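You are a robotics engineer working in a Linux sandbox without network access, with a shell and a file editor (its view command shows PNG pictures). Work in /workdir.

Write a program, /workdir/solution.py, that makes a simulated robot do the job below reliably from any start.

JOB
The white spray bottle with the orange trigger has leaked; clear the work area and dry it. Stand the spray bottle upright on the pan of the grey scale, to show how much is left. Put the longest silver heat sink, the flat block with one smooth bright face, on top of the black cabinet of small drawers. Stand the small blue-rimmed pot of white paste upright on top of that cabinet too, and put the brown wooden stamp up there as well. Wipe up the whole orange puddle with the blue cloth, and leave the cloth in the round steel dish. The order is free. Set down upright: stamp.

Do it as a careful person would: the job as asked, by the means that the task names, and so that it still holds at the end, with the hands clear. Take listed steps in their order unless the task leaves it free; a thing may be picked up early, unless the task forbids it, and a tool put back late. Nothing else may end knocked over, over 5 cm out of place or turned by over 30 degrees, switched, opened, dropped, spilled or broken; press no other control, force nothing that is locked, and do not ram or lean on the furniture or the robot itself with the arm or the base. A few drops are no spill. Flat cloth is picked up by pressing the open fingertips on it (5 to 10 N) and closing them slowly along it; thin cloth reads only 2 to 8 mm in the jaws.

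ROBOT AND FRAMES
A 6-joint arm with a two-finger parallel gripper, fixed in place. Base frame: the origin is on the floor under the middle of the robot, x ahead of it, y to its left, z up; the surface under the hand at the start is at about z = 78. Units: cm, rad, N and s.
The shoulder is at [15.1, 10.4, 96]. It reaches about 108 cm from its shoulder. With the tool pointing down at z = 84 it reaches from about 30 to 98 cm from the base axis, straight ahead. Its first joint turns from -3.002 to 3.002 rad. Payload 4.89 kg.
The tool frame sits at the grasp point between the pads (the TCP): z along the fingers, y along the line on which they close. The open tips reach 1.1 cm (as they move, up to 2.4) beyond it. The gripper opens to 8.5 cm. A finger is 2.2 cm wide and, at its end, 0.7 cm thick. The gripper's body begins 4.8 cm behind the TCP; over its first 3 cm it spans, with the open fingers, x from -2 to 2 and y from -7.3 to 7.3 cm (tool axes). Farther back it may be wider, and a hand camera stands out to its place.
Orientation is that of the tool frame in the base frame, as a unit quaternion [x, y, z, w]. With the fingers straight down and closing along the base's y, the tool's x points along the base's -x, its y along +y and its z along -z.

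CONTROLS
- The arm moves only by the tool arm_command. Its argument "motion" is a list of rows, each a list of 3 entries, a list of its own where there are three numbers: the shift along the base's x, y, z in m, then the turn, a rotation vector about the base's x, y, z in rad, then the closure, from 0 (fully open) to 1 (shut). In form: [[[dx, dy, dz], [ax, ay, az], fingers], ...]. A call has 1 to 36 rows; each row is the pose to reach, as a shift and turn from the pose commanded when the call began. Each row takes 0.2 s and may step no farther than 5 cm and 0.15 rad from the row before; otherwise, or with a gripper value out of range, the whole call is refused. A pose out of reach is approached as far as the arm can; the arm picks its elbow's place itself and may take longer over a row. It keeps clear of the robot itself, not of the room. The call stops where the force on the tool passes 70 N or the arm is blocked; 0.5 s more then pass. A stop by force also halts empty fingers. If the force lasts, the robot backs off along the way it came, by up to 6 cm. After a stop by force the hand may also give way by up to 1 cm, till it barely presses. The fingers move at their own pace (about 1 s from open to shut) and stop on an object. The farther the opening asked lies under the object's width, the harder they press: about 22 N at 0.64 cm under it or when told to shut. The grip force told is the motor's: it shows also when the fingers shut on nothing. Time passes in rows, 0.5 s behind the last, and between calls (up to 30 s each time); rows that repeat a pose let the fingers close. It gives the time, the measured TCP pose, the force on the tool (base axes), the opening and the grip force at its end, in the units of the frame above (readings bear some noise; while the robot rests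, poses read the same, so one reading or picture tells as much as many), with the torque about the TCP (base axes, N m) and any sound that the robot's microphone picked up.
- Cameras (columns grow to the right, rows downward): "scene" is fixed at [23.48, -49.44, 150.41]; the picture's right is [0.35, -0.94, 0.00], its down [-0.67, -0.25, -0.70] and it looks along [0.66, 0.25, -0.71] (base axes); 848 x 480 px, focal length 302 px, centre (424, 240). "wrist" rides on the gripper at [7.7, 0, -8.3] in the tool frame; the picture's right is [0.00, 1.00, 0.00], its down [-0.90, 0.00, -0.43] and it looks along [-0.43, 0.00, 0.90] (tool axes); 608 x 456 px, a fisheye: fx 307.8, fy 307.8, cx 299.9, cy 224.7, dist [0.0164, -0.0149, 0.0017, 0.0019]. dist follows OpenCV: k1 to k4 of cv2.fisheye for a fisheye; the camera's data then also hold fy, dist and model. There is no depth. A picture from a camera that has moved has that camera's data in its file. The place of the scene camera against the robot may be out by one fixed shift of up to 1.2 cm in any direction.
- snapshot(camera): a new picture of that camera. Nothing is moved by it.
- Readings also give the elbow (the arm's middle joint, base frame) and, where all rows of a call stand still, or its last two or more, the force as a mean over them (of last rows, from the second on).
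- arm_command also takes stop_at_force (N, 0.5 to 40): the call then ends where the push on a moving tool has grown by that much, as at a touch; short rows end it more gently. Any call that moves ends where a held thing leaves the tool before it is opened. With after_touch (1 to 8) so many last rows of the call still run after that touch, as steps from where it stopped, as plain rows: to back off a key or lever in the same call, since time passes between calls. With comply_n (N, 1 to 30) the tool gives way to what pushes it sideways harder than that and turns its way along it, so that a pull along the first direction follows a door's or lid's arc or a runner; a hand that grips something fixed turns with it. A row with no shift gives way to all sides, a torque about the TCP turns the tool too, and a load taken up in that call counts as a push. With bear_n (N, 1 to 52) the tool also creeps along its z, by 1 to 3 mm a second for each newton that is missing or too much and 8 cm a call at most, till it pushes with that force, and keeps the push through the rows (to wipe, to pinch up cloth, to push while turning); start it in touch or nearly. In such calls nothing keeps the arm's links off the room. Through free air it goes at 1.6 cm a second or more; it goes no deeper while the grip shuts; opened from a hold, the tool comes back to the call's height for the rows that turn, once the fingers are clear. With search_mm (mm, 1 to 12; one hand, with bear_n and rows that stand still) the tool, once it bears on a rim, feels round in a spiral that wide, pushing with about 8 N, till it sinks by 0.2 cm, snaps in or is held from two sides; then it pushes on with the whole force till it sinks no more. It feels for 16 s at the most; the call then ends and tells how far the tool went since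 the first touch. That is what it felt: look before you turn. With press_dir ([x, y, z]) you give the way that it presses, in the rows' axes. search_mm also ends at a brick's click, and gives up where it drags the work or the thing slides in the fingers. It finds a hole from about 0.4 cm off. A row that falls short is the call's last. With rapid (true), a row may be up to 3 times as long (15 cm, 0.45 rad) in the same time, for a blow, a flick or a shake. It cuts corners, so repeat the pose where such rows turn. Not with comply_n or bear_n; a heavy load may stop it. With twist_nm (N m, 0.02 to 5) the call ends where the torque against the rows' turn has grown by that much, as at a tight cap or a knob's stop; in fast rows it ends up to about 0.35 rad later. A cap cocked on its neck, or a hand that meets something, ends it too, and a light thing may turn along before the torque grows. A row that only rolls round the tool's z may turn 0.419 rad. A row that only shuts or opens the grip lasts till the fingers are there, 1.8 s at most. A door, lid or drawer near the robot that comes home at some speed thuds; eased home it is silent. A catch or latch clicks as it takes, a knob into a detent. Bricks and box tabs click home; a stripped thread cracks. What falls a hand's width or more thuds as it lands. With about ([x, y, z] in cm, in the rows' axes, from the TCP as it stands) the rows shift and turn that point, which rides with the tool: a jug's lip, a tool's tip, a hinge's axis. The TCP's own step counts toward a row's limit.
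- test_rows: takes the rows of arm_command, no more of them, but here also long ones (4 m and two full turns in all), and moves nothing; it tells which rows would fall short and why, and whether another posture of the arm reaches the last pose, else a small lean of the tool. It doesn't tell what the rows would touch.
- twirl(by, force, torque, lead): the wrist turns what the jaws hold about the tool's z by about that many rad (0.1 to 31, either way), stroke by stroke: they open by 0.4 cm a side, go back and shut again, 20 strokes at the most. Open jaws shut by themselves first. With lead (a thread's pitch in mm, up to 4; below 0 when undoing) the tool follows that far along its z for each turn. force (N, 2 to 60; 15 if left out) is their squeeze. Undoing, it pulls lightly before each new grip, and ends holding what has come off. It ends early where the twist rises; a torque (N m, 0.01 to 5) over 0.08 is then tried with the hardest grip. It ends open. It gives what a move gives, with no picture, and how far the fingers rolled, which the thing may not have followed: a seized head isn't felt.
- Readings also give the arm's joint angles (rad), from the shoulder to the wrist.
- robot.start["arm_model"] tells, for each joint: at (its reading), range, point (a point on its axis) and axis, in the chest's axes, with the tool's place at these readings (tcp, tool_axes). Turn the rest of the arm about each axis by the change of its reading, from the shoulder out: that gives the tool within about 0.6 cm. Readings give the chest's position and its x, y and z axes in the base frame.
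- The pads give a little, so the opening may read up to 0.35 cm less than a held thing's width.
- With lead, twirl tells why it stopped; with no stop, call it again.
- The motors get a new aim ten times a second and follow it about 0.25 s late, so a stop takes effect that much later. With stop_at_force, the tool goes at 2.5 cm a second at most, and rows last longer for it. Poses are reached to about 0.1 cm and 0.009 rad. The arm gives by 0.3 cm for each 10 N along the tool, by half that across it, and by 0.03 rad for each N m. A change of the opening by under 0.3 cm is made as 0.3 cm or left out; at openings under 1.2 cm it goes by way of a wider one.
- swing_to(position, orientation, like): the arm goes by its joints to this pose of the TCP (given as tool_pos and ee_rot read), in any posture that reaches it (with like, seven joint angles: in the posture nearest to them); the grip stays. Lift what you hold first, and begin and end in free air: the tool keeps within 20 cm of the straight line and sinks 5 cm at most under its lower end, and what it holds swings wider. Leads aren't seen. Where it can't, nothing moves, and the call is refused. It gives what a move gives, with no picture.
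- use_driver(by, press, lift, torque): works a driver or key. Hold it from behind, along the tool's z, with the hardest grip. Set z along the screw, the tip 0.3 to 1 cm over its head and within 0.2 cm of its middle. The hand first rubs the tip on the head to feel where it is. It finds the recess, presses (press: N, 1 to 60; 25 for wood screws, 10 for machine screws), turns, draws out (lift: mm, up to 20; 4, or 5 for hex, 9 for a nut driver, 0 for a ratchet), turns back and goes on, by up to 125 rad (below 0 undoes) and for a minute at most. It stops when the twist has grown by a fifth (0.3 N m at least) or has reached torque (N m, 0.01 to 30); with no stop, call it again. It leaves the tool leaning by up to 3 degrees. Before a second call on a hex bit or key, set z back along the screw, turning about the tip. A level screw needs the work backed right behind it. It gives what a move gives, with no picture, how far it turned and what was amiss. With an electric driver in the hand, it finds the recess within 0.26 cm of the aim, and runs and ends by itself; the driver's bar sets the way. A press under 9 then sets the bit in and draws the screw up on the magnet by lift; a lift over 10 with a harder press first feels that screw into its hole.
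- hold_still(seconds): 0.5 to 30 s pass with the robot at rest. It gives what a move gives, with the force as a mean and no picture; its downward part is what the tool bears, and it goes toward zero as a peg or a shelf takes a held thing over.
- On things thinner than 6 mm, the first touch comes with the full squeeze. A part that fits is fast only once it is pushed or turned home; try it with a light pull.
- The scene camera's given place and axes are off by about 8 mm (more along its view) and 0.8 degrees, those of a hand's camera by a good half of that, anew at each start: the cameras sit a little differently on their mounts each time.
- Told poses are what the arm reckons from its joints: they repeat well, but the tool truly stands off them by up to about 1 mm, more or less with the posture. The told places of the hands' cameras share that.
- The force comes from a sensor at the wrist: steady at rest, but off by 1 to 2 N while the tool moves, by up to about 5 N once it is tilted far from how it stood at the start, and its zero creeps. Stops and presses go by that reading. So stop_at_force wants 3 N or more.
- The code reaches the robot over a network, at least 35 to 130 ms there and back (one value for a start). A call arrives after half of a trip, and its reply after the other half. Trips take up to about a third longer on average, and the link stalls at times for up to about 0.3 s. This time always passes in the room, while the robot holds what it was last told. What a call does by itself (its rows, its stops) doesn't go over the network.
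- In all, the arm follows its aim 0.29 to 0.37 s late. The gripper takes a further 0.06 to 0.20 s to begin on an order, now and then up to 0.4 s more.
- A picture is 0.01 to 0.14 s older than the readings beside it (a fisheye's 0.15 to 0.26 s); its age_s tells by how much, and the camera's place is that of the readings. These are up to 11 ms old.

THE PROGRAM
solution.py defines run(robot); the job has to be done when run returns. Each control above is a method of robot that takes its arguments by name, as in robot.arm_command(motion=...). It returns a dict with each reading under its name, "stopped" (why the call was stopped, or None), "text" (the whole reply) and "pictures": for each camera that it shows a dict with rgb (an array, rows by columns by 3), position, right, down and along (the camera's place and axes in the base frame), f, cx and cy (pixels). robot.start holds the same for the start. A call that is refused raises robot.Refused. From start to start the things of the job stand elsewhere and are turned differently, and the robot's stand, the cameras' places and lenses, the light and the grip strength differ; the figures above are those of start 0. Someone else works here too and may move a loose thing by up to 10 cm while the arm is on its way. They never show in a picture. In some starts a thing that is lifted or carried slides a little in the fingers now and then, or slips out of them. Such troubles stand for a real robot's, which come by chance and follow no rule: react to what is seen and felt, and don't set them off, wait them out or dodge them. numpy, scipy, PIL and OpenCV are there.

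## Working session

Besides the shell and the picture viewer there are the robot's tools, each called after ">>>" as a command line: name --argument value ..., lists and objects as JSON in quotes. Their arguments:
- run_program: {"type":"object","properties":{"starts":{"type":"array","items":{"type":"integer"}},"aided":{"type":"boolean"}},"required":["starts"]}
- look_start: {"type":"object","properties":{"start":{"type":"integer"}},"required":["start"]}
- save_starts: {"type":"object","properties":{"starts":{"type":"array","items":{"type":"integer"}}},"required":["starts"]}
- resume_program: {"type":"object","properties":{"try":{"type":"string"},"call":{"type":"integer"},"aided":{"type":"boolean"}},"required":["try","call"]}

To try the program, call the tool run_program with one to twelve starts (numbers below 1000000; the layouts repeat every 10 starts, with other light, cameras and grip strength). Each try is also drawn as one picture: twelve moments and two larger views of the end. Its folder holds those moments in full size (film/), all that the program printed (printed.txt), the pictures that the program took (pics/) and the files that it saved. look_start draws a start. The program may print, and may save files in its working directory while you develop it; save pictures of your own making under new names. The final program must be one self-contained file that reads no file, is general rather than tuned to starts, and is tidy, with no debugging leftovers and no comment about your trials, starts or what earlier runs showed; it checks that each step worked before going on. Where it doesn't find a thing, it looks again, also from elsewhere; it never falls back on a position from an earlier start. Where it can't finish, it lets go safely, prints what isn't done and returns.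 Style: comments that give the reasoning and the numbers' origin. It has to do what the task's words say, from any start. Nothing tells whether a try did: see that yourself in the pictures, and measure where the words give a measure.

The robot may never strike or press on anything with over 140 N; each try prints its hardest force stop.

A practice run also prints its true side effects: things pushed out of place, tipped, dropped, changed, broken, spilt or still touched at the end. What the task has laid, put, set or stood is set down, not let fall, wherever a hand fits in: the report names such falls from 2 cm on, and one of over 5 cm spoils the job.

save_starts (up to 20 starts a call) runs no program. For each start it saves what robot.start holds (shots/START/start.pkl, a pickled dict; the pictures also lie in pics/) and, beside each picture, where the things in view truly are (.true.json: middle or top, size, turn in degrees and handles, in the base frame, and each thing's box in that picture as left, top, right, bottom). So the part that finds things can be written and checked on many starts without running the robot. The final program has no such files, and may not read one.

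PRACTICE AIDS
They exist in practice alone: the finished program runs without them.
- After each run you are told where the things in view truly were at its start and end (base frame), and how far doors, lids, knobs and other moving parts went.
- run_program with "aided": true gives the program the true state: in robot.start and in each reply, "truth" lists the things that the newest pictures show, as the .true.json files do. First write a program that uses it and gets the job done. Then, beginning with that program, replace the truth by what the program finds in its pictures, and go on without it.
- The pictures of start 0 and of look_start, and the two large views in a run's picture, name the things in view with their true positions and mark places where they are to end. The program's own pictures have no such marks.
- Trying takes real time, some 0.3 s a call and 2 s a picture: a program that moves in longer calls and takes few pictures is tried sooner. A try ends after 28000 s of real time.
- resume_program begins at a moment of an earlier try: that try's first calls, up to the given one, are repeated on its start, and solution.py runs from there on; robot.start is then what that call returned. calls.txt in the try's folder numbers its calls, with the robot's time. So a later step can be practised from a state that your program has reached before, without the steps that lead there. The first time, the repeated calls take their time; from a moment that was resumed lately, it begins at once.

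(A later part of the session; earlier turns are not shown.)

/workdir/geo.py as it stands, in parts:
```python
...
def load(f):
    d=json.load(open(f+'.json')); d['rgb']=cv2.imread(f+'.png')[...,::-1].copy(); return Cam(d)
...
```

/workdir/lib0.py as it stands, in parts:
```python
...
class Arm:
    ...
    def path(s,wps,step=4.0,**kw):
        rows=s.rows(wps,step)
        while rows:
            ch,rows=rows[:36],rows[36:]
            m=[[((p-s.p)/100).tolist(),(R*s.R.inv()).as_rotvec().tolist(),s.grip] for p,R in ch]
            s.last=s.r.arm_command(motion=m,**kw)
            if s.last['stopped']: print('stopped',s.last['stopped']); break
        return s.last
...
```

```bash
cd /workdir && cat src/cloth.py; cat t29.py; cat rp.py; cat src/devwrap.py
```

```text
# --------------------------------------------------------------------------------------
# The cloth and the puddle
# --------------------------------------------------------------------------------------
CLOTH_HIGH = BENCH_Z + 32       # held by its middle, the 32 cm cloth hangs 23 cm at most
WAD_SPREAD = 13.0               # cloth that lies within this radius hangs short enough for the dish
# Balls round the held wad, in the tool's axes: its corners hang under the camera, its fold sticks out opposite.
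WAD = np.array([(6, 0, 9, 5), (-6, 0, 4, 4)], float)
# The corners touch down first and stay, as the hand draws on and sinks; then it doubles back over them.
FOLD = ((-9, 0, 26), (-9, 0, 20), (-1, 0, 10), (8, 0, 7), (8, 0, 11), (2, 0, 11), (-2, 0, 7))
# The wad hangs wider than the dish. Circling on the way down draws each corner over the rim in turn.
STOW = [(5 * math.cos(2 * math.pi * turn) - 1, 5 * math.sin(2 * math.pi * turn), 22 - 2.5 * turn)
        for turn in np.linspace(0, 4, 33)] + [(-1.5, 0, 9)]
WIPES = 5


class Wiper:
    """Folds the cloth into a wad, wipes up the puddle with it and leaves it in the dish.

    Spread out, or merely hanging from its middle, the cloth is too large for the 13 cm dish.
    """
    task = "the puddle wiped up and the cloth in the dish"

    def __init__(self, scene):
        self.scene, self.arm = scene, scene.arm
        # Cloth can hang over the bench's edge, so it is sought 6 cm beyond.
        self.grid = Grid(widened(scene.bench, 6), 0.25)
        cloth = self.cloth_places(scene.views, BENCH_Z)
        self.place = middle_of(cloth if len(cloth) else scene.bench)        # where the cloth was last
        self.wipes = 0
        self.stowings = 0

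    def run(self):
        """Returns whether anything had to be done."""
        arm, scene = self.arm, self.scene
        if DISH.name not in scene.things:
            scene.find(DISH)
        # Where the bottle stood there may be more of the puddle than the first pictures showed.
        views = [scene.look(at) for at in SECOND_SURVEY] if scene.spill is None else scene.look_at(scene.spill)
        scene.puddle = joined(scene.puddle, scene.wet_places(views))
        last = None
        for attempt in range(TRIES + 1):
            cloth, views = self.find_cloth()
            wet = len(scene.puddle) and self.wipes < WIPES
            if not wet and self.in_dish(views):
                break
            if attempt == TRIES:
                raise Failed(f"{TRIES} attempts didn't get the cloth into the dish")
            spread = np.percentile(np.linalg.norm(cloth - self.place[:2], axis=1), 99)
            P('  cloth', self.place.round(1), cloth.mean(0).round(1), 'area', len(cloth) / 16, 'spread', round(spread, 1), 'wet', len(scene.puddle) / 16, last)
            try:
                self.pinch(cloth)
                if last == "stowed" or last != "folded" and spread > WAD_SPREAD:
                    self.place, last = self.fold(), "folded"
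                else:
                    self.dry()
                    self.place, last = self.stow(), "stowed"
            except Lost:
                arm.set_gap(FULL_GAP)
                self.place, last = arm.pose.at_height(BENCH_Z).p, None
        if last == "stowed":
            self.tamp()
        if len(scene.puddle) or not self.wipes:
            raise Failed("orange is left on the bench" if self.wipes else "the puddle can't be found")
        return attempt > 0

    def cloth_places(self, views, z):
        """The places (x, y) at the height z that the cloth covers from all sides."""
        share, seen = self.grid.share(views, "cloth", z)
        blue = ndimage.binary_opening((share > 0.6) & (seen >= 2), iterations=2)
        patch = ndimage.binary_fill_holes(largest_patch(blue))
        return self.grid.xy[patch & (patch.sum() * self.grid.cell ** 2 > 50)]   # the tightest wad covers twice that

    def find_cloth(self):
        """The cloth's places and the views that show it: looks where it was last, then over the whole bench."""
        for poses in ((), SURVEY[:6], SECOND_SURVEY):
            if poses:
                cloth = self.cloth_places([self.scene.look(at) for at in poses], BENCH_Z + 2)
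                if not len(cloth):
                    continue
                self.place = middle_of(cloth)
            views = self.scene.look_at(self.place)
            cloth = self.cloth_places(views, BENCH_Z + 2)
            # Farther off than someone would move it, a part of it may be out of the pictures.
            if len(cloth) and level_distance(middle_of(cloth), self.place) < 12:
                self.place = middle_of(cloth)
                return cloth, views
        raise Failed("the cloth can't be found")

    def in_dish(self, views):
        """Whether the dish's rim is seen round the cloth, with no more than a corner sticking out."""
        dish = self.scene.things[DISH.name]
        rim = settled(dish._replace(shape=RIM), views)
        cloth = self.cloth_places(views, BENCH_Z + 5)
        outside = (np.linalg.norm(cloth - rim.p[:2], axis=1) > 7.5).sum() * self.grid.cell ** 2
        P('  in_dish rim', round(rim.score, 2), (rim.p - dish.p).round(1), 'area', len(cloth) / 16, 'outside', outside)
        if rim.merit < 0:       # someone has moved the dish
            self.scene.seek(DISH, views)
            return False
        self.scene.things[DISH.name] = dish._replace(p=rim.p)
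        # A corner covers about 25 square cm. Each further stowing is a risk, so it is given more leeway.
        return len(cloth) and outside < min(15 + 15 * self.stowings, 60)

    def pinch(self, cloth):
        """Presses the open fingertips on the cloth's middle, shuts them slowly along it and lifts it."""
        arm, dish = self.arm, self.scene.things[DISH.name]
        if level_distance(self.place, dish.p) < 5:
            at, gap = Pose(dish.p), 6.0         # the dish's floor is 9.6 cm wide
        else:
            obstacles = Obstacles(self.scene)
            places = [self.place[:2], *cloth[::len(cloth) // 40]]
            poses = [pose(*place, BENCH_Z, yaw) for place in places for yaw in (0, 45, -45, -90)]
            at, gap = cheapest((obstacles.crowding([at.shifted(z=z) for z in (2.5, 8, 16)]) + abs(at.yaw) / 100
                                + level_distance(at.p, self.place) / 5, at) for at in poses), FULL_GAP
        arm.set_gap(gap)
        arm.travel(at.shifted(z=12), CLOTH_HIGH)
        if not (arm.move(at.shifted(z=6), step=1, stop_at_force=6) or arm.move(at, step=0.4, stop_at_force=6)):
            raise Failed("the bench isn't felt under the cloth")
        arm.grip([arm.closure] * 3 + np.linspace(arm.closure, 1, 11)[1:].tolist() + [1.0] * 3, bear_n=8)
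        arm.move(at.at_height(CLOTH_HIGH), step=3)
        if not arm.holding:
            raise Lost

    def fold(self):
        """Lays the hanging cloth down on open bench, gathered and doubled; returns the place."""
        arm = self.arm
        lane = Obstacles(self.scene).open_place(arm.pose.p, 15, shun=("orange",))
        path = [Pose(lane + offset) for offset in FOLD]
        arm.travel(path[0], CLOTH_HIGH)
        arm.move(*path[1:], step=2.5)
        arm.set_gap(FULL_GAP)
        return lane

    def poses_beside(self, place):
        """Poses 18 cm to either side of a place, from where the held cloth doesn't hide it; the freest first."""
        obstacles = Obstacles(self.scene)
        poses = [pose(place[0] + 6, place[1] + side, CLOTH_HIGH) for side in (18, -18)]
        costs = [obstacles.crowding([at], WAD) + level_distance(at.p, HUB) / 100 for at in poses]
        return [poses[k] for k in np.argsort(costs) if costs[k] < max(1.5, min(costs) + 0.1)]

    def dry(self):
        """Wipes, and looks from the sides, until no more of the puddle shows."""
        scene = self.scene
        while len(scene.puddle) and self.wipes < WIPES:
            middle, radius = cv2.minEnclosingCircle(scene.puddle.astype(np.float32))
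            self.wipe(middle, max(radius - 0.5, 1.5))
            self.wipes += 1
            scene.puddle = scene.wet_places([scene.look(at, CLOTH_HIGH) for at in self.poses_beside(middle)])
            P('  wet', len(scene.puddle) / 16, scene.puddle.mean(0) if len(scene.puddle) else '')

    def wipe(self, middle, radius):
        """One turn round the puddle's edge, then a spiral inward, so that nothing is smeared out."""
        arm = self.arm
        start = pose(middle[0] + radius, middle[1], BENCH_Z)
        arm.travel(start.shifted(z=16), CLOTH_HIGH)
        arm.move(start.shifted(z=8), step=2)
        arm.move(start, step=0.4, stop_at_force=5)
        turns = np.arange(0, 1 + radius / 2, 0.1)       # 2 cm from turn to turn: a fingertip's width
        radii, angles = np.minimum(radius, radius - 2 * (turns - 1)), 2 * np.pi * turns
        arm.move(*(pose(middle[0] + r * math.cos(a), middle[1] + r * math.sin(a), arm.pose.p[2])
                   for r, a in zip(radii, angles)), step=1.6, bear_n=8)
        arm.move(arm.pose.at_height(CLOTH_HIGH), step=3)

    def stow(self):
        """Lowers the wad into the dish and lets go; returns the place."""
        arm, scene = self.arm, self.scene
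        dish = scene.things[DISH.name]
        for at in self.poses_beside(dish.p) + [pose(dish.p[0] + 14, dish.p[1] + 28, HIGH), Pose(HUB, -45)]:
            views = [scene.look(at, CLOTH_HIGH)]
            seen = scene.confirm(dish, views) or scene.seek(DISH, views)
            if seen:
                break
        else:
            del scene.things[DISH.name]
            raise Failed("the dish can't be found")
        obstacles = Obstacles(scene, seen)
        paths = [[Pose(seen.p + turn_z(yaw) @ offset, yaw) for offset in STOW] for yaw in range(-90, 91, 30)]
        path = cheapest((obstacles.crowding(path[::3], WAD[1:]) + abs(path[0].yaw) / 200, path) for path in paths)
        arm.travel(path[0], CLOTH_HIGH)
        arm.move(*path[1:], step=3)
        arm.move(path[-1].at_height(BENCH_Z + 3.5), step=0.5, stop_at_force=10)
        arm.set_gap(6.0)
        arm.move(arm.pose.shifted(z=9), step=2)
        arm.set_gap(FULL_GAP)
        self.stowings += 1
        return seen.p

    def tamp(self):
        """Presses the wad down into the dish."""
        arm, floor = self.arm, Pose(self.scene.things[DISH.name].p)
        arm.travel(floor.shifted(z=14), CLOTH_HIGH)
        arm.set_gap(3.0)
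        arm.move(floor.shifted(z=3), step=0.5, stop_at_force=15)
        arm.move(floor.shifted(z=14), step=2)
        arm.set_gap(FULL_GAP)


def middle_of(places):
    """The point of the bench halfway between the extremes of these places (x, y)."""
    return np.append((places.min(0) + places.max(0)) / 2, BENCH_Z)


# planner check at the moments of planning in ordinary runs
from rp import *
for d in sys.argv[1:]:
    sc,V=opened(d); out=[]; tags=[r['tag'] for r in V.L['views']]
    for k,t in enumerate(tags):
        if not (t.startswith('pick') and tags[k-1].startswith(('look_at','find'))): continue
        name=None; seen=False
        for l in sc.log:
            m=re.match(r'#\d+ view (\d+)',l)
            if m and int(m[1])==k: seen=True
            if seen and l.startswith('  note'): name=BYN[re.match(r'  note (.*?) \[',l)[1]].name; break
        upto(sc,k); sc.views=sc.V[:9]+sc.V[max(9,k-6):k]
        th=sc.things[name]; sh=th.shape
        if sh not in GOALS: continue
        m=Mover(sc,sh); ob=Obstacles(sc,th); g=GRIPS[sh]
        opts=[(c+abs(l-g.leans[0])/10,gr) for l in g.leans for c,gr in m.grasps(th,ob,l,setback(g.hold[2],l,g.width),th.yaw)]
        c,gr=min(opts,key=lambda o:o[0]); w=m.way_in(gr); L=np.vstack([sc.arm.kinematics.links(a) for a in w]); H=np.vstack([hand_balls(a,g.opening) for a in w])
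        out.append(f"{sh.name[-4:]} c{c:.1f} n{sum(o[0]<math.inf for o in opts)} H{ob.room_to_things(H).min():.1f} L{ob.room_to_things(L).min():.1f} y{gr.yaw:.0f}")
    print(d[-2:],' | '.join(out))
"""replay helpers: the scene as it stood at a line of log.txt"""
from dev import *
import re,ast,builtins
P=lambda *a:None
NM={v:k for k,v in globals().items() if isinstance(v,Shape)}
BYN={**{k:v for v,k in NM.items()},**{s.name:s for s in (*GOALS,CABINET,SCALE,DISH)}}
class Lazy:
    def __init__(s,d,L,cam):
        s.d,s.L,s.cam,s.c=d,L,cam,{}; s.T=[]; T={}
        for r in L['views']: T=dict(T,**{t['name']:t for t in r.get('truth',[])}); s.T.append(T)
    def __len__(s): return len(s.L['views'])
    def __getitem__(s,k):
        if isinstance(k,slice): return [s[i] for i in range(*k.indices(len(s)))]
        if k not in s.c:
            r=s.L['views'][k]; w=dict(r['pictures']['wrist'])
            if 'rgb' not in w: w['rgb']=cv2.imread(f'/workdir/runs/{s.d}/'+('views/' if s.d<'020' else 'w')+f'{k:03}.png')
            v=View(s.cam,w,r['reading']); v.tag=r['tag']; v.T=s.T[k]; v.k=k; v.reading=r['reading']; s.c[k]=v
        return s.c[k]
def opened(d):
    f=f'/workdir/runs/{d}/meta.pkl'
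    L=pickle.load(open(f if os.path.exists(f) else f.replace('meta','log'),'rb')); rb=Rb(); rb.start=L['start']; sc=Scene(Arm(rb)); V=Lazy(d,L,sc.camera); n=[0]
    def look(*a,**k):
        v=V[n[0]]; n[0]+=1; sc.views.append(v); return v
    sc.look=look; sc.look_at=lambda *a,**k:[look(),look()]; sc.survey(); sc.log=open(f'/workdir/runs/{d}/log.txt').read().split('\n'); sc.V=V; sc.things0=dict(sc.things)
    return sc,V
def upto(sc,view):
    """things as noted before that view was taken; views up to and with it"""
    for l in sc.log:
        m=re.match(r'#\d+ view (\d+)',l)
        if m and int(m[1])>=view: break
        m=re.match(r'  note (.+?) (\[.*?\]) (\S+) (\S+)',l)
        if m and m[1] in BYN: sh=BYN[m[1]]; sc.things[sh.name]=Thing(sh,np.array(ast.literal_eval(m[2])),float(m[3]),float(m[4]))
    sc.views=sc.V[:9]+sc.V[max(9,view-7):view+1]
def after(sc,pat):
    """indices of the first view after each log line that holds pat"""
    out=[];on=False
    for l in sc.log:
        if pat in l: on=True
        m=re.match(r'#\d+ view (\d+)',l)
        if m and on: out.append(int(m[1])); on=False
    return out
def crop(v,p,r=110,things=(),cls=False):
    im=classes(v) if cls else draw(v,things); c=v.project(np.array(p,float)).astype(int)
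    im=cv2.copyMakeBorder(im,400,400,400,400,cv2.BORDER_CONSTANT); c=np.clip(c,-250,800)+400
    return im[c[1]-r:c[1]+r,c[0]-r:c[0]+r].copy()
def show(t): return f"{NM[t.shape]} {t.p.round(1).tolist()} y{t.yaw:.0f} s{t.score:.2f}"


# ---- development logging (not part of the final program)
import pickle, traceback, sys
_run = run
def run(robot):
    out = open('log.txt', 'w'); L = []; TRU = {}
    def P(*x): print(*x, file=out, flush=True)
    globals()['P'] = P
    def who():
        f = sys._getframe(2); n = []
        while f:
            if f.f_code.co_name not in ('command', 'move', 'run', '<listcomp>', '<genexpr>', 'look') and f.f_globals is globals(): n.append(f.f_code.co_name)
            f = f.f_back
        return '<'.join(n[:3])
    class R:
        start = robot.start; Refused = robot.Refused; last = robot.start; n = 0
        def __getattr__(self, k):
            def call(**kw):
                r = getattr(robot, k)(**kw); self.n += 1
                if k == 'snapshot':
                    w = dict(r['pictures']['wrist']); cv2.imwrite(f'w{len(L):03}.png', w.pop('rgb'))
                    L.append(dict(pictures={'wrist': w}, truth=r.get('truth', []), reading={a: self.last[a] for a in ('tool_pos', 'ee_rot', 'finger_gap')}, tag=who(), call=self.n))
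                    P(f'#{self.n} view {len(L)-1}', who())
                    if len(L) % 20 == 0: pickle.dump(dict(start=dict(robot.start), views=L), open('log.pkl', 'wb'))
                    for t in r.get('truth', []):
                        if 'centre' in t and t['name'] in TRU and 'small heat' not in t['name'] and 'trigger' not in t['name'] and 'drawer' not in t['name'] and 'resistor' not in t['name'] and np.linalg.norm(np.subtract(t['centre'], TRU[t['name']])) > 0.3: P('  TRUE', t['name'], TRU[t['name']], '->', t['centre'], 'yaw', t.get('yaw'), 'tilt', t.get('tilt'), t.get('top_z', ''))
                        if 'cloth' in t['name'] and 'steel dish' in TRU and np.hypot(*np.subtract(t['centre'], TRU['steel dish'])[:2]) < 12: P('  CLOTH', np.subtract(t['centre'], TRU['steel dish']).round(1), 'top', t['top_z'], [(round(float(np.hypot(*np.subtract(c, TRU['steel dish'])[:2])), 1), c[2]) for c in t['own_corners']])
                        if 'centre' in t: TRU[t['name']] = t['centre']
                elif k == 'test_rows': P(f'#{self.n} test', r['text'][:160])
                elif 'tool_pos' in r:
                    self.last = r
                    extra = [l for l in r['text'].split('\n') if 'sound' in l or 'hear' in l or 'microph' in l]
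                    if k != 'hold_still' or extra: P(f"#{self.n} {r['time_s']:.0f}s", who(), np.round(r['tool_pos'], 1).tolist(), 'Fz', r['force'][2], 'gap', r['finger_gap'], ('STOP ' + r['stopped'][:110]) if r['stopped'] else '', extra or '', [l for l in r['text'].split('\n') if 'out of reach' in l] or '')
                return r
            return call
    note = Scene.note; NM = {v: k for k, v in globals().items() if isinstance(v, Shape)}
    def _note(self, t):
        r = note(self, t); P('  note', NM[t.shape], t.p.round(1).tolist(), round(t.yaw), round(t.score, 2)); return r
    Scene.note = _note
    try: _run(R())
    except Exception: traceback.print_exc(file=out); traceback.print_exc(); out.flush()
    pickle.dump(dict(start={k: v for k, v in robot.start.items()}, views=L), open('log.pkl', 'wb'))
```

```bash
cd /workdir && cat src/vision.py
```

```text
# --------------------------------------------------------------------------------------
# Pictures
# --------------------------------------------------------------------------------------
def log_ratios(rgb):
    """log(R/G), log(B/G) and G. The ratios hardly change with light and shade."""
    red, green, blue = cv2.split(cv2.GaussianBlur(rgb.astype(np.float32), (0, 0), 0.8) + 2)
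    return np.log(red / green), np.log(blue / green), green


class Camera:
    """What sets this run's wrist camera apart: its colour cast, its gain and its mounting error."""

    def __init__(self, picture):
        # The teal bench fills much of any view from above, so it serves as the grey card.
        red, blue, green = log_ratios(picture["rgb"])
        teal = (red < -0.12) & (red > -0.36) & (blue > -0.09) & (blue < 0.17) & (green > 40)
        self.cast = np.median(red[teal]) - BENCH_RED, np.median(blue[teal]) - BENCH_BLUE
        self.level = np.median(green[teal])
        self.shift = np.zeros(3)
        self.turn = np.eye(3)

    def colours(self, rgb):
        """Masks of the colours that the job's things have."""
        red, blue, green = log_ratios(rgb)
        red, blue, level = red - self.cast[0], blue - self.cast[1], green / self.level
        warm = red - blue
        bench = (red < BENCH_RED / 2) & (blue < 0.16)       # halfway from grey to teal
        plain = (abs(red) < -BENCH_RED / 2) & (abs(blue) < 0.16)
        glaring = rgb[..., 0] > 240                         # there the red can't rise any further
        masks = {
            "bench": bench,                                 # also the green floor beyond its edge
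            "teal": bench & (blue > -0.1) & (level > 0.5),  # the bench alone
            "other": ~bench,
            "blue": ~bench & (blue > 0.07) & (blue > -red) | (blue > 0.16) & (blue - red > 0.25),
            "cloth": (blue > 0.3) & (blue - red > 0.5),
            "orange": (warm > 0.33) & (level > 0.25) & ((red > 0.1) | glaring & (red > -0.08)),
            "light": plain & (level > 1.25),
            "pale": ~bench & (blue < 0.3) & (warm < 0.33) & (level > 0.95),
            "grey": plain & (level > 0.95),
            "display": (blue < -0.06) & (red < -0.01) & (level > 1.3),
            "black": ~bench & (abs(blue) < 0.2) & (level < 0.85),
            "steel": ~bench & (blue < 0.16) & (warm < 0.33),
        }
        return {name: mask.view(np.uint8) for name, mask in masks.items()}


class View:
    """One wrist picture: where it was taken from, its colours and the part the hand leaves free."""

    def __init__(self, camera, picture, reading):
        self.camera = camera
        self.rgb = picture["rgb"]
        self.told_place = np.array(picture["position"], float)
        self.told_axes = np.array([picture["right"], picture["down"], picture["along"]], float).T
        self.focal = np.array([picture["f"], picture["fy"]])
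        self.centre = np.array([picture["cx"], picture["cy"]])
        self.dist = np.array(picture["dist"])
        self.colour = camera.colours(self.rgb)
        self.free = self._free_of_hand(reading)

    @property
    def place(self):
        return self.told_place + self.told_axes @ self.camera.shift

    @property
    def axes(self):
        return self.told_axes @ self.camera.turn

    def _stretch(self, angle):
        k1, k2, k3, k4 = self.dist
        square = angle * angle
        return 1 + square * (k1 + square * (k2 + square * (k3 + square * k4)))

    def project(self, points):
        local = (points - self.place) @ self.axes
        radius = np.hypot(local[..., 0], local[..., 1]) + 1e-9
        angle = np.minimum(np.arctan2(radius, local[..., 2]), 1.4)
        return local[..., :2] * (angle * self._stretch(angle) / radius)[..., None] * self.focal + self.centre

    def on_level(self, pixels, z):
        """Where the rays through these pixels meet the level plane at height z."""
        flat = (np.asarray(pixels, float) - self.centre) / self.focal
        radius = np.hypot(flat[..., 0], flat[..., 1]) + 1e-9
        angle = radius / self._stretch(radius / self._stretch(radius))
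        rays = np.concatenate([flat * (np.sin(angle) / radius)[..., None], np.cos(angle)[..., None]], -1)
        rays = rays @ self.axes.T
        return self.place + rays * (z - self.place[2]) / rays[..., 2:]

    def sample(self, points, *images):
        """The images' values at a grid of points; 0 outside the picture."""
        pixels = self.project(points).astype(np.float32)
        return [cv2.remap(image, pixels, None, cv2.INTER_LINEAR) for image in images]

    def hide(self, points, margin=8):
        """Takes the outline of these points, and `margin` pixels around it, out of the free part."""
        outline = cv2.convexHull(self.project(points).round().astype(np.int32))
        cv2.fillConvexPoly(self.free, outline, 0)
        cv2.polylines(self.free, [outline], True, 0, 2 * margin)

    def without(self, thing):
        """A copy in which this thing is hidden."""
        view = copy.copy(self)
        view.free = self.free.copy()
        view.hide(thing.points, 3)
        return view

    def _free_of_hand(self, reading):
        self.free = np.zeros(self.rgb.shape[:2], np.uint8)
        cv2.circle(self.free, tuple(self.centre.astype(int).tolist()), 318, 1, -1)   # the lens's circle
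        half, tip = reading["finger_gap"] / 2, tip_reach(reading["finger_gap"])
        pieces = [box((-2, 2), (y, y + 2), (-6.5, -5.3)) for y in (-4, -2, 0, 2)]
        for s in (-1, 1):
            knuckle = box((-1.3, 1.3), (s * (half + 0.3), s * (0.6 * half + 3.9)), (tip - 5.2, tip - 4.0))
            root = box((-1.6, 1.6), (s * 1.5, s * 6.8), (-7.5, -6.2))
            middle = (knuckle + root) / 2
            pieces += [box((-1.1, 1.1), (s * half, s * (half + 0.9)), (tip - 4.2, tip)),
                       joined(knuckle, middle), joined(middle, root)]
        tool = Rotation.from_quat(reading["ee_rot"]).as_matrix()
        for piece in pieces:
            self.hide(reading["tool_pos"] + piece @ tool.T)
        return self.free


class Grid:
    """A level raster; rows run along the base's x, columns along its y."""

    def __init__(self, outline, cell):
        """The raster spans the points of `outline`; `inside` marks the cells within their hull."""
        outline = np.asarray(outline, float)[:, :2]
        self.low, self.cell = outline.min(0), cell
        x, y = np.meshgrid(*(np.arange(a, b, cell) for a, b in zip(self.low, outline.max(0))), indexing="ij")
        self.xy = np.dstack([x, y])
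        self.inside = self.covered(outline)

    def covered(self, points, margin=0.0):
        """The cells under the points' hull, or within `margin` of it."""
        mask = np.zeros(self.xy.shape[:2], np.uint8)
        hull = cv2.convexHull(((points[:, 1::-1] - self.low[::-1]) / self.cell).round().astype(np.int32))
        cv2.fillConvexPoly(mask, hull, 1)
        if margin:
            cv2.polylines(mask, [hull], True, 1, max(1, round(2 * margin / self.cell)))
        return mask > 0

    def read(self, mask, places):
        """The mask's values at these places (x, y); False off the raster."""
        return ndimage.map_coordinates(mask, ((np.atleast_2d(places) - self.low) / self.cell).T, order=0)

    def at(self, z):
        return np.dstack([self.xy, np.full(self.xy.shape[:2], z)])

    def share(self, views, colour, z):
        """For each cell at height z: the share of views that show the colour, and how many see it."""
        points, hits, seen = self.at(z), 0.0, 0.0
        for view in views:
            hit, free = view.sample(points, view.colour[colour], view.free)
            hits, seen = hits + hit * free, seen + free
        return (self.inside * hits / np.maximum(seen, 1)).astype(np.float32), seen


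# --------------------------------------------------------------------------------------
# The things, as convex parts in cm: origin in the middle of the foot, z up
# --------------------------------------------------------------------------------------
def box(xs, ys, zs):
    return np.array([(x, y, z) for x in xs for y in ys for z in zs], float)


def ring(radius, z, width=None):
    angle = np.linspace(0, 2 * np.pi, 20, endpoint=False)
    return np.column_stack([radius * np.cos(angle), (width or radius) * np.sin(angle), np.full(20, z)])


def slab(length, width, zs, corner=0.0):
    """A block, with enough points along its edges to follow the fisheye's bending."""
    xs = np.linspace(corner - length / 2, length / 2 - corner, 7)
    ys = np.linspace(corner - width / 2, width / 2 - corner, 7)
    return np.vstack([box(xs, (-width / 2, width / 2), zs), box((-length / 2, length / 2), ys, zs)])


def joined(*point_sets):
    return np.vstack(point_sets)


@dataclass(eq=False)
class Shape:
    name: str
    parts: list             # (colour or None, points), listed along the axis
    weights: dict           # how much each colour counts in a match
    mark: tuple             # (colour, point, radius): a patch that a search can start from
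    least: float            # the lowest match that counts as found
    period: float = 360     # the turn after which it looks the same; 0 if it is round
    halo: float = 0.9       # the width of the border in which its colours must have ended
    axis: tuple = (0, 0, 1)


def block(length, width, height, colour, least):
    """The heat sink, on one of its sides. Its flanks mirror whatever is near, so only its top has a colour."""
    return Shape("heat sink", [(None, slab(length, width, (0, height))), (colour, slab(length, width, (height,)))],
                 {colour: 1.0}, (colour, (0, 0, height), min(length, width) / 2), least, 180, halo=1.8)


# The nozzle points along -x.
BOTTLE = Shape("spray bottle", [
    (None, joined(ring(4.05, 0, 2.6), ring(4.05, 8, 2.6))),
    ("light", joined(ring(4.05, 8, 2.6), ring(4.0, 10, 2.6), ring(1.4, 15.2))),
    ("orange", joined(ring(1.65, 15.2), ring(1.65, 18.6))),
    ("orange", box((-4.6, -3.7), (-0.6, 0.6), (15.2, 19.4))),
    ("orange", box((-6.0, -4.5), (-0.75, 0.75), (20.3, 22.0))),
    ("light", np.array([(x, y, z) for y in (-1.2, 1.2) for x, z in
                        ((-4.4, 22.4), (2.3, 22.4), (3.9, 19.6), (3.9, 17.8), (-4.5, 19.6))]))],
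    {"light": 0.55, "orange": 0.45}, ("light", (-1.0, 0, 22.0), 1.2), 0.6, halo=0.7)
SINK = block(11.1, 5.8, 2.8, "light", 0.75)
POT = Shape("paste pot", [
    ("blue", joined(ring(3.15, 0), ring(3.15, 0.6))),
    (None, joined(ring(3.1, 0.6), ring(3.1, 2.7))),
    ("blue", joined(ring(3.2, 2.7), ring(3.2, 3.4))),
    ("light", ring(2.9, 3.4))],
    {"light": 0.5, "blue": 0.5}, ("light", (0, 0, 3.3), 2.8), 0.45, 0, halo=0.6)
STAMP = Shape("stamp", [
    ("orange", slab(2.6, 5.4, (0.3, 1.7))),
    ("orange", joined(ring(0.5, 1.7), ring(0.55, 3.8))),
    ("orange", joined(ring(0.55, 3.6), ring(1.25, 5.5), ring(1.15, 6.6)))],
    {"orange": 1.0}, ("orange", (0, 0, 1.5), 1.3), 0.62, 180, halo=1.5)
DISH = Shape("steel dish", [(None, joined(ring(4.8, 0), ring(6.6, 5))), ("other", ring(6.6, 5))],
             {"other": 1.0}, ("other", (0, 0, 5), 6.6), 0.68, 0, halo=1.5)
RIM = Shape(DISH.name, [(None, joined(ring(4.8, 0), ring(6.6, 5))), ("steel", ring(6.6, 5)), (None, ring(5.8, 5))],
            {"steel": 1.0}, DISH.mark, 0.12, 0, halo=1.5)     # what shows of the dish with the cloth in it
# The display and the tare button lie at the -x end, the pan takes up the rest.
SCALE = Shape("scale", [("grey", slab(21.5, 16.8, (1.8,), 1.2)),
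                        ("display", box((-9.7, -7.3), (-3, 3), (1.8,)))],
              {"grey": 0.75, "display": 0.25}, ("grey", (0, 0, 1.8), 8.4), 0.6, halo=1.5)
# The drawers face -x. They are grey, the frame between them and the top are black.
CABINET = Shape("cabinet", [("other", slab(14.8, 38.8, (0, 10, 20, 30))), ("black", slab(14.8, 38.8, (30,)))],
                {"other": 0.3, "black": 0.7}, ("black", (0, 0, 30), 7.4), 0.6, 180, halo=2.0)


def fallen(shape, roll, tilt, middle, mark, least):
    """The shape rolled about its axis, then tilted toward +x until it lies.

    Its origin is then under the point `middle` cm up its axis. mark is (colour, x, radius).
    """
    rot = turn_y(tilt) @ turn_z(roll)
    parts = [(colour, (points - (0, 0, middle)) @ rot.T) for colour, points in shape.parts]
    height = -min(points[:, 2].min() for _, points in parts)
    return Shape(shape.name, [(colour, points + (0, 0, height)) for colour, points in parts], shape.weights,
                 (mark[0], (mark[1], 0, height), mark[2]), least, halo=shape.halo, axis=(1, 0, 0))


# How things can lie after a fall. Then the bottle's label shows, and the pot's white wall.
BOTTLE_LEFT, BOTTLE_RIGHT = (fallen(replace(BOTTLE, parts=[("light", BOTTLE.parts[0][1])] + BOTTLE.parts[1:]),
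                                    roll, 90, 11, ("orange", 6, 1.8), 0.48) for roll in (-90, 90))
STAMP_FLAT, STAMP_ON_EDGE = (fallen(STAMP, roll, tilt, 3, ("orange", 0, 1.3), 0.58)
                             for roll, tilt in ((0, 90), (90, 106)))
POT_ON_SIDE = fallen(replace(POT, weights={"pale": 0.5, "cloth": 0.5}, halo=1.2, parts=[
    ("cloth", joined(ring(3.15, 0), ring(3.15, 0.6))),
    ("pale", joined(ring(3.1, 0.6), ring(3.1, 2.6))),
    ("cloth", joined(ring(3.2, 2.6), ring(3.2, 3.4))),
    ("pale", ring(2.7, 3.3))]), 0, 90, 1.7, ("other", 0, 2.2), 0.5)
POT_UPSIDE_DOWN = Shape(POT.name, [(None, joined(ring(3.2, 0), ring(3.2, 2.8))), ("cloth", ring(3.15, 3.4))],
                        {"cloth": 1.0}, ("cloth", (0, 0, 3.4), 3.1), 0.7, 0, halo=2.0)
SINK_ON_SIDE = block(11.1, 2.8, 5.8, "light", 0.7)
# On its end, the sink has its face toward +x.
SINK_ON_END = replace(block(2.8, 5.8, 11.1, "steel", 0.6), period=360, mark=("pale", (0, 0, 11.1), 1.4))
SINK_UPSIDE_DOWN = block(11.1, 5.8, 2.8, "steel", 0.7)
FALLEN = (BOTTLE_LEFT, BOTTLE_RIGHT, STAMP_FLAT, STAMP_ON_EDGE, POT_ON_SIDE, POT_UPSIDE_DOWN,
          SINK_ON_SIDE, SINK_ON_END, SINK_UPSIDE_DOWN)


class Thing(NamedTuple):
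    """A shape at a place, turned by yaw, and how well that matched the pictures (0 to 1)."""
    shape: Shape
    p: np.ndarray
    yaw: float = 0.0
    score: float = 0.0

    def world(self, points):
        return self.p + np.asarray(points, float) @ turn_z(self.yaw).T

    @property
    def points(self):
        return self.world(np.vstack([points for _, points in self.shape.parts]))

    @property
    def merit(self):
        """How far the match lies above the lowest that counts (0) toward a perfect one (1)."""
        # Up on the cabinet the white wall gets into the border of what stands there.
        least = self.shape.least * (0.7 if self.p[2] > BENCH_Z + 10 and self.shape not in FALLEN else 1)
        return (self.score - least) / (1 - least)

    @property
    def top(self):
        return self.points[:, 2].max()


def match(thing, view):
    """The overlap of the thing's drawn colours with the picture's, and how much of it shows."""
    shape = thing.shape
    pixels = view.project(thing.points)
    halo = max(2, round(shape.halo * view.focal[0] / np.linalg.norm(thing.p - view.place)))
    low = np.maximum(pixels.min(0) - halo - 1, 0).astype(int)
    high = np.minimum(pixels.max(0) + halo + 2, view.free.shape[::-1]).astype(int)
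    if (high - low < 3).any():
        return 0.0, 0.0
    window = np.s_[low[1]:high[1], low[0]:high[0]]
    free = view.free[window]
    labels, near = np.zeros_like(free), np.zeros_like(free)
    colours = list(shape.weights)
    ends = np.cumsum([len(points) for _, points in shape.parts])
    parts = list(zip(shape.parts, np.split(((pixels - low) * 16).round().astype(np.int32), ends[:-1])))
    if (view.place - thing.p) @ turn_z(thing.yaw) @ shape.axis < 0:
        parts.reverse()     # the nearer parts are drawn over the farther ones
    for (colour, _), corners in parts:
        outline = cv2.convexHull(corners)
        cv2.fillConvexPoly(labels, outline, colours.index(colour) + 1 if colour else 255, shift=4)
        cv2.polylines(near, [outline], True, 1, 2 * halo, shift=4)
    border = near & free & (labels == 0)
    score = 1.0
    for index, colour in enumerate(colours):
        drawn, shown = free & (labels == index + 1), view.colour[colour][window]
        union = cv2.countNonZero(drawn) + cv2.countNonZero(border & shown)
        # A product, so that each colour has to be there; a colour out of sight counts half.
        overlap = (cv2.countNonZero(drawn & shown) + 1) / (union + 2)
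        score *= (0.03 + 0.97 * overlap) ** shape.weights[colour]
    spots = pixels.round().astype(int)
    inside = ((spots >= 0) & (spots < view.free.shape[::-1])).all(1)
    return score, view.free[spots[inside, 1], spots[inside, 0]].sum() / len(spots)


def best_views(thing, views, count):
    """The views that show the thing whole and large."""
    shows = [match(thing, view)[1] for view in views]
    rank = [-s ** 3 / np.linalg.norm(thing.p - view.place) for s, view in zip(shows, views)]
    return [views[k] for k in np.argsort(rank)[:count] if shows[k] > 0.45]


def scored(thing, views):
    return thing._replace(score=float(np.mean([match(thing, view)[0] for view in views] or [0])))


def best_of(things):
    return max(things, key=lambda thing: thing.score)


def refine(thing, views, step=1.0, finest=0.05):
    """Slides and turns the thing on its support, in ever finer steps, to its best match."""
    size = np.linalg.norm(thing.points[:, :2] - thing.p[:2], axis=1).max()
    moves = [(1, 0, 0), (-1, 0, 0), (0, 1, 0), (0, -1, 0)]
    if thing.shape.period:
        moves += [(0, 0, 1), (0, 0, -1)]
    thing = scored(thing, views)
    while step >= finest:
        before = thing.score
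        for along, across, turn in moves:
            trial = scored(thing._replace(p=thing.world((along * step, across * step, 0)),
                                          yaw=thing.yaw + math.degrees(turn * step / size)), views)
            if trial.score > thing.score:
                thing = trial
        if thing.score < before + 1e-4:
            step /= 2
    return thing


def settled(thing, views):
    """The best match close to the thing's expected place."""
    return refine(thing, best_views(thing, views, 4), 0.6)


def fins_agree(sink, views):
    """Whether the sink's fins are where its shape has them. From afar they are as bright as its face."""
    votes = []
    for view in best_views(sink, views, 3):
        image = cv2.GaussianBlur(np.log(view.rgb.sum(2, dtype=np.float32) + 6), (0, 0), 0.6)
        x, y = np.meshgrid(np.linspace(-1.4, 1.4, 14), np.linspace(-1.2, 1.2, 9))
        top = sink.world(np.dstack([x, y, np.full(x.shape, sink.top - sink.p[2])]))
        if sink.shape is SINK_ON_END:       # the solid plate behind the face is the brightest strip of its end
            votes.append(x[0, view.sample(top, image)[0].mean(0).argmax()] > 0)
        else:                               # the camera's grain makes a contrast of 0.006, the fins of 0.02 and more
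            contrast = cv2.blur(abs(image - cv2.GaussianBlur(image, (0, 0), 2)), (5, 5))
            votes.append((np.median(view.sample(top, contrast)) > 0.012) == (sink.shape is SINK_UPSIDE_DOWN))
    return np.mean(votes) >= 0.5


def search(shape, views, grid, support):
    """The few best matches for the shape, standing at the height `support` anywhere on the grid."""
    colour, mark, radius = shape.mark
    share, seen = grid.share(views, colour, support + mark[2])
    share *= seen >= min(2, len(views))
    sigma = 0.6 * radius / grid.cell
    blob = cv2.GaussianBlur(share ** 2, (0, 0), sigma) - 0.7 * cv2.GaussianBlur(share ** 2, (0, 0), 2.5 * sigma)
    peaks = np.argwhere((blob == ndimage.maximum_filter(blob, int(3 * sigma) | 1)) & (blob > 0.03))
    starts = []
    for row, column in sorted(peaks, key=lambda peak: -blob[tuple(peak)])[:16]:
        place = np.append(grid.xy[row, column], support)
        turns = [Thing(shape, place - turn_z(yaw) @ (mark[0], mark[1], 0), yaw)
                 for yaw in np.arange(0, shape.period or 1, 20) - shape.period / 2]
        seeing = best_views(turns[0], views, 4)
        turned = best_of(scored(thing, seeing) for thing in turns)
        starts.append(refine(turned, seeing, max(1.0, radius / 3), max(0.5, radius / 6)))
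    starts = sorted(starts, key=lambda thing: -thing.score)[:4]
    if shape.period == 360:         # the other way round it matches almost as well
        starts += [thing._replace(yaw=thing.yaw + 180) for thing in starts[:2]]
    found = [refine(thing, best_views(thing, views, 4)) for thing in starts]
    return [thing for thing in found if grid.read(grid.inside, thing.p[:2])[0]]


def widened(outline, margin):
    return joined(*(outline + shift[:2] for shift in ring(margin, 0)))


def largest_patch(mask):
    labels, count = ndimage.label(mask)
    return labels == 1 + np.argmax(np.bincount(labels.ravel(), minlength=count + 2)[1:])
```

```bash
cd /workdir && ls runs/024_start129 | head -30; ls runs/024_start129/film; python3 - <<'E'
import pickle,glob,numpy as np
for d in sorted(glob.glob('runs/024_start*')):
    import os
    f=d+'/meta.pkl' if os.path.exists(d+'/meta.pkl') else d+'/log.pkl'
    L=pickle.load(open(f,'rb')); s=L['start']
    print(d[-3:], np.round(s['pictures']['scene']['position'],1), np.round(s['pictures']['scene']['along'],2), s['chest position'], np.round(s['arm_model']['point'][0],1))
E
df -h /workdir | tail -1; free -g
```

```text
calls.txt
film
film.png
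log.pkl
log.txt
pics
printed.txt
solution.py
w000.png
w001.png
w002.png
w003.png
w004.png
w005.png
w006.png
w007.png
w008.png
w009.png
w010.png
w011.png
w012.png
w013.png
w014.png
w015.png
w016.png
w017.png
w018.png
w019.png
w020.png
w021.png
00_0s.png
01_22s.png
02_56s.png
03_75s.png
04_105s.png
05_126s.png
06_159s.png
07_190s.png
08_243s.png
09_290s.png
10_368s.png
11_412s.png
122 [ 22.1 -63.2 134.7] [ 0.03  0.81 -0.59] [-0.01, -0.0, 95.99] [6. 0. 0.]
123 [  5.5 -63.3 150.6] [ 0.22  0.74 -0.64] [0.01, 0.01, 96.0] [6. 0. 0.]
124 [ 23.7 -49.6 150.6] [ 0.74  0.2  -0.64] [0.02, 0.01, 96.01] [6. 0. 0.]
125 [ 23.7 -64.6 150.6] [ 0.77  0.2  -0.61] [0.03, -0.0, 96.01] [6. 0. 0.]
126 [ 40.1  48.9 150. ] [ 0.06 -0.47 -0.88] [0.0, 0.01, 96.0] [6. 0. 0.]
127 [ 22.8 -63.6 150.4] [ 0.33  0.64 -0.69] [-0.0, -0.01, 96.0] [6. 0. 0.]
128 [ 23.5 -64.1 150.6] [ 0.66  0.39 -0.64] [-0.0, 0.01, 96.01] [6. 0. 0.]
129 [ 22.5 -48.6 150.3] [ 0.2   0.62 -0.75] [0.01, -0.0, 96.01] [6. 0. 0.]
130 [ 22.7 -48.7 150.3] [ 0.31  0.57 -0.76] [0.01, 0.01, 95.98] [6. 0. 0.]
131 [ 40.4 -63.5 150.4] [ 0.16  0.66 -0.73] [0.01, -0.01, 96.0] [6. 0. 0.]
/dev/vda        252G  6.4G   75G   8% /
               total        used        free      shared  buff/cache   available
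Mem:               3           0           3           0           0           3
Swap:              0           0           0
```

View /workdir/runs/024_start129/film.png

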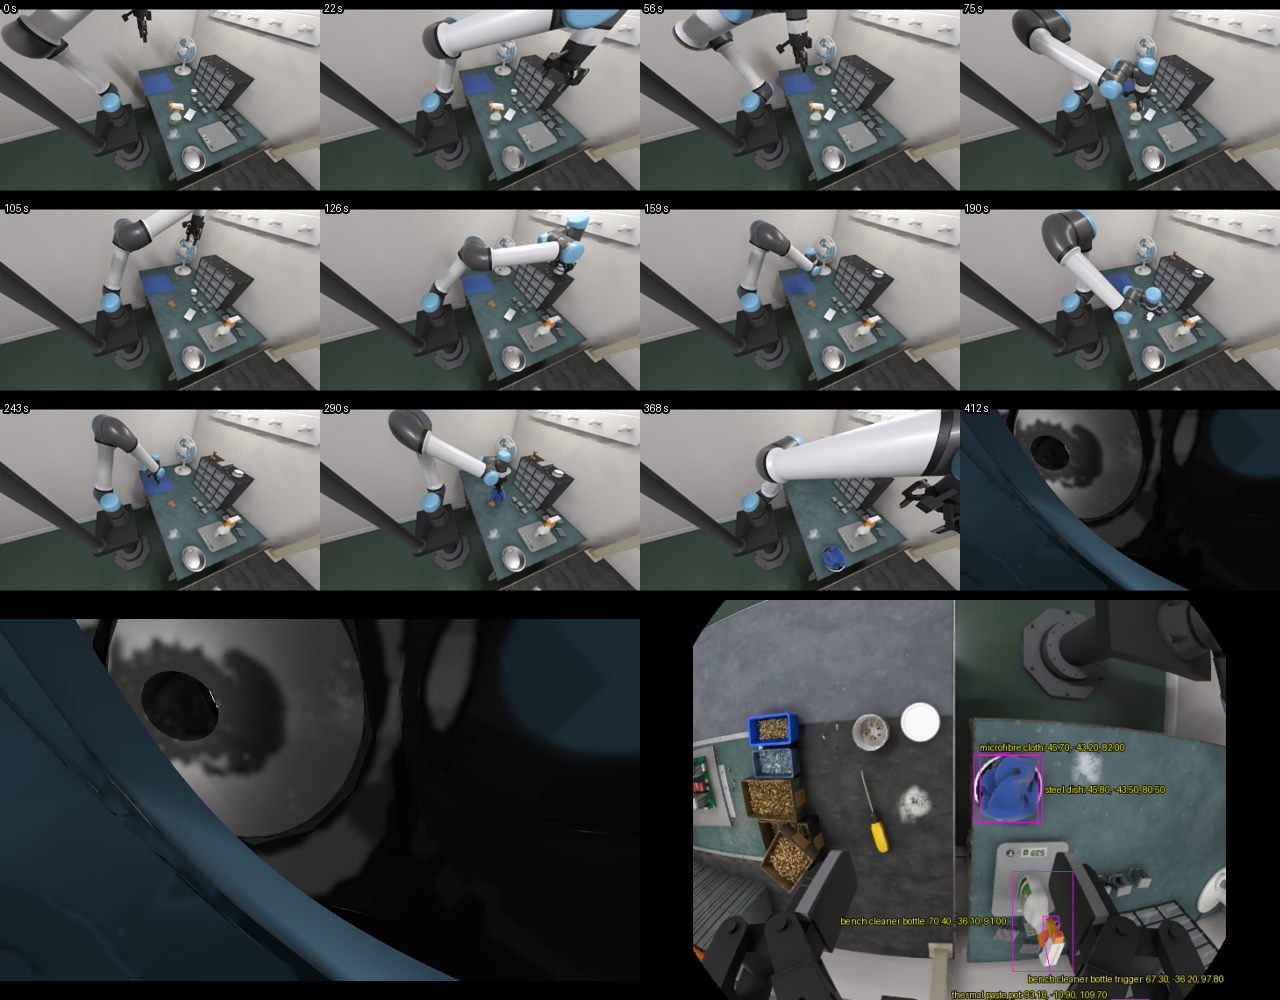

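```bash
cd /workdir && python3 - <<'E'
import cv2,numpy as np,glob
ims=[]
for s in (129,126,131,123):
    a=cv2.imread(f'runs/024_start{s}/film/00_0s.png'); a=cv2.resize(a,(608,344)); a=cv2.copyMakeBorder(a,0,112,0,0,cv2.BORDER_CONSTANT)
    b=cv2.imread(f'runs/024_start{s}/w008.png')[...,::-1]
    ims.append(np.hstack([a,b]))
im=np.vstack(ims); im=cv2.resize(im,None,fx=0.8,fy=0.8); cv2.imwrite('v/a.png',im)
E
```

```text
(no output)
```

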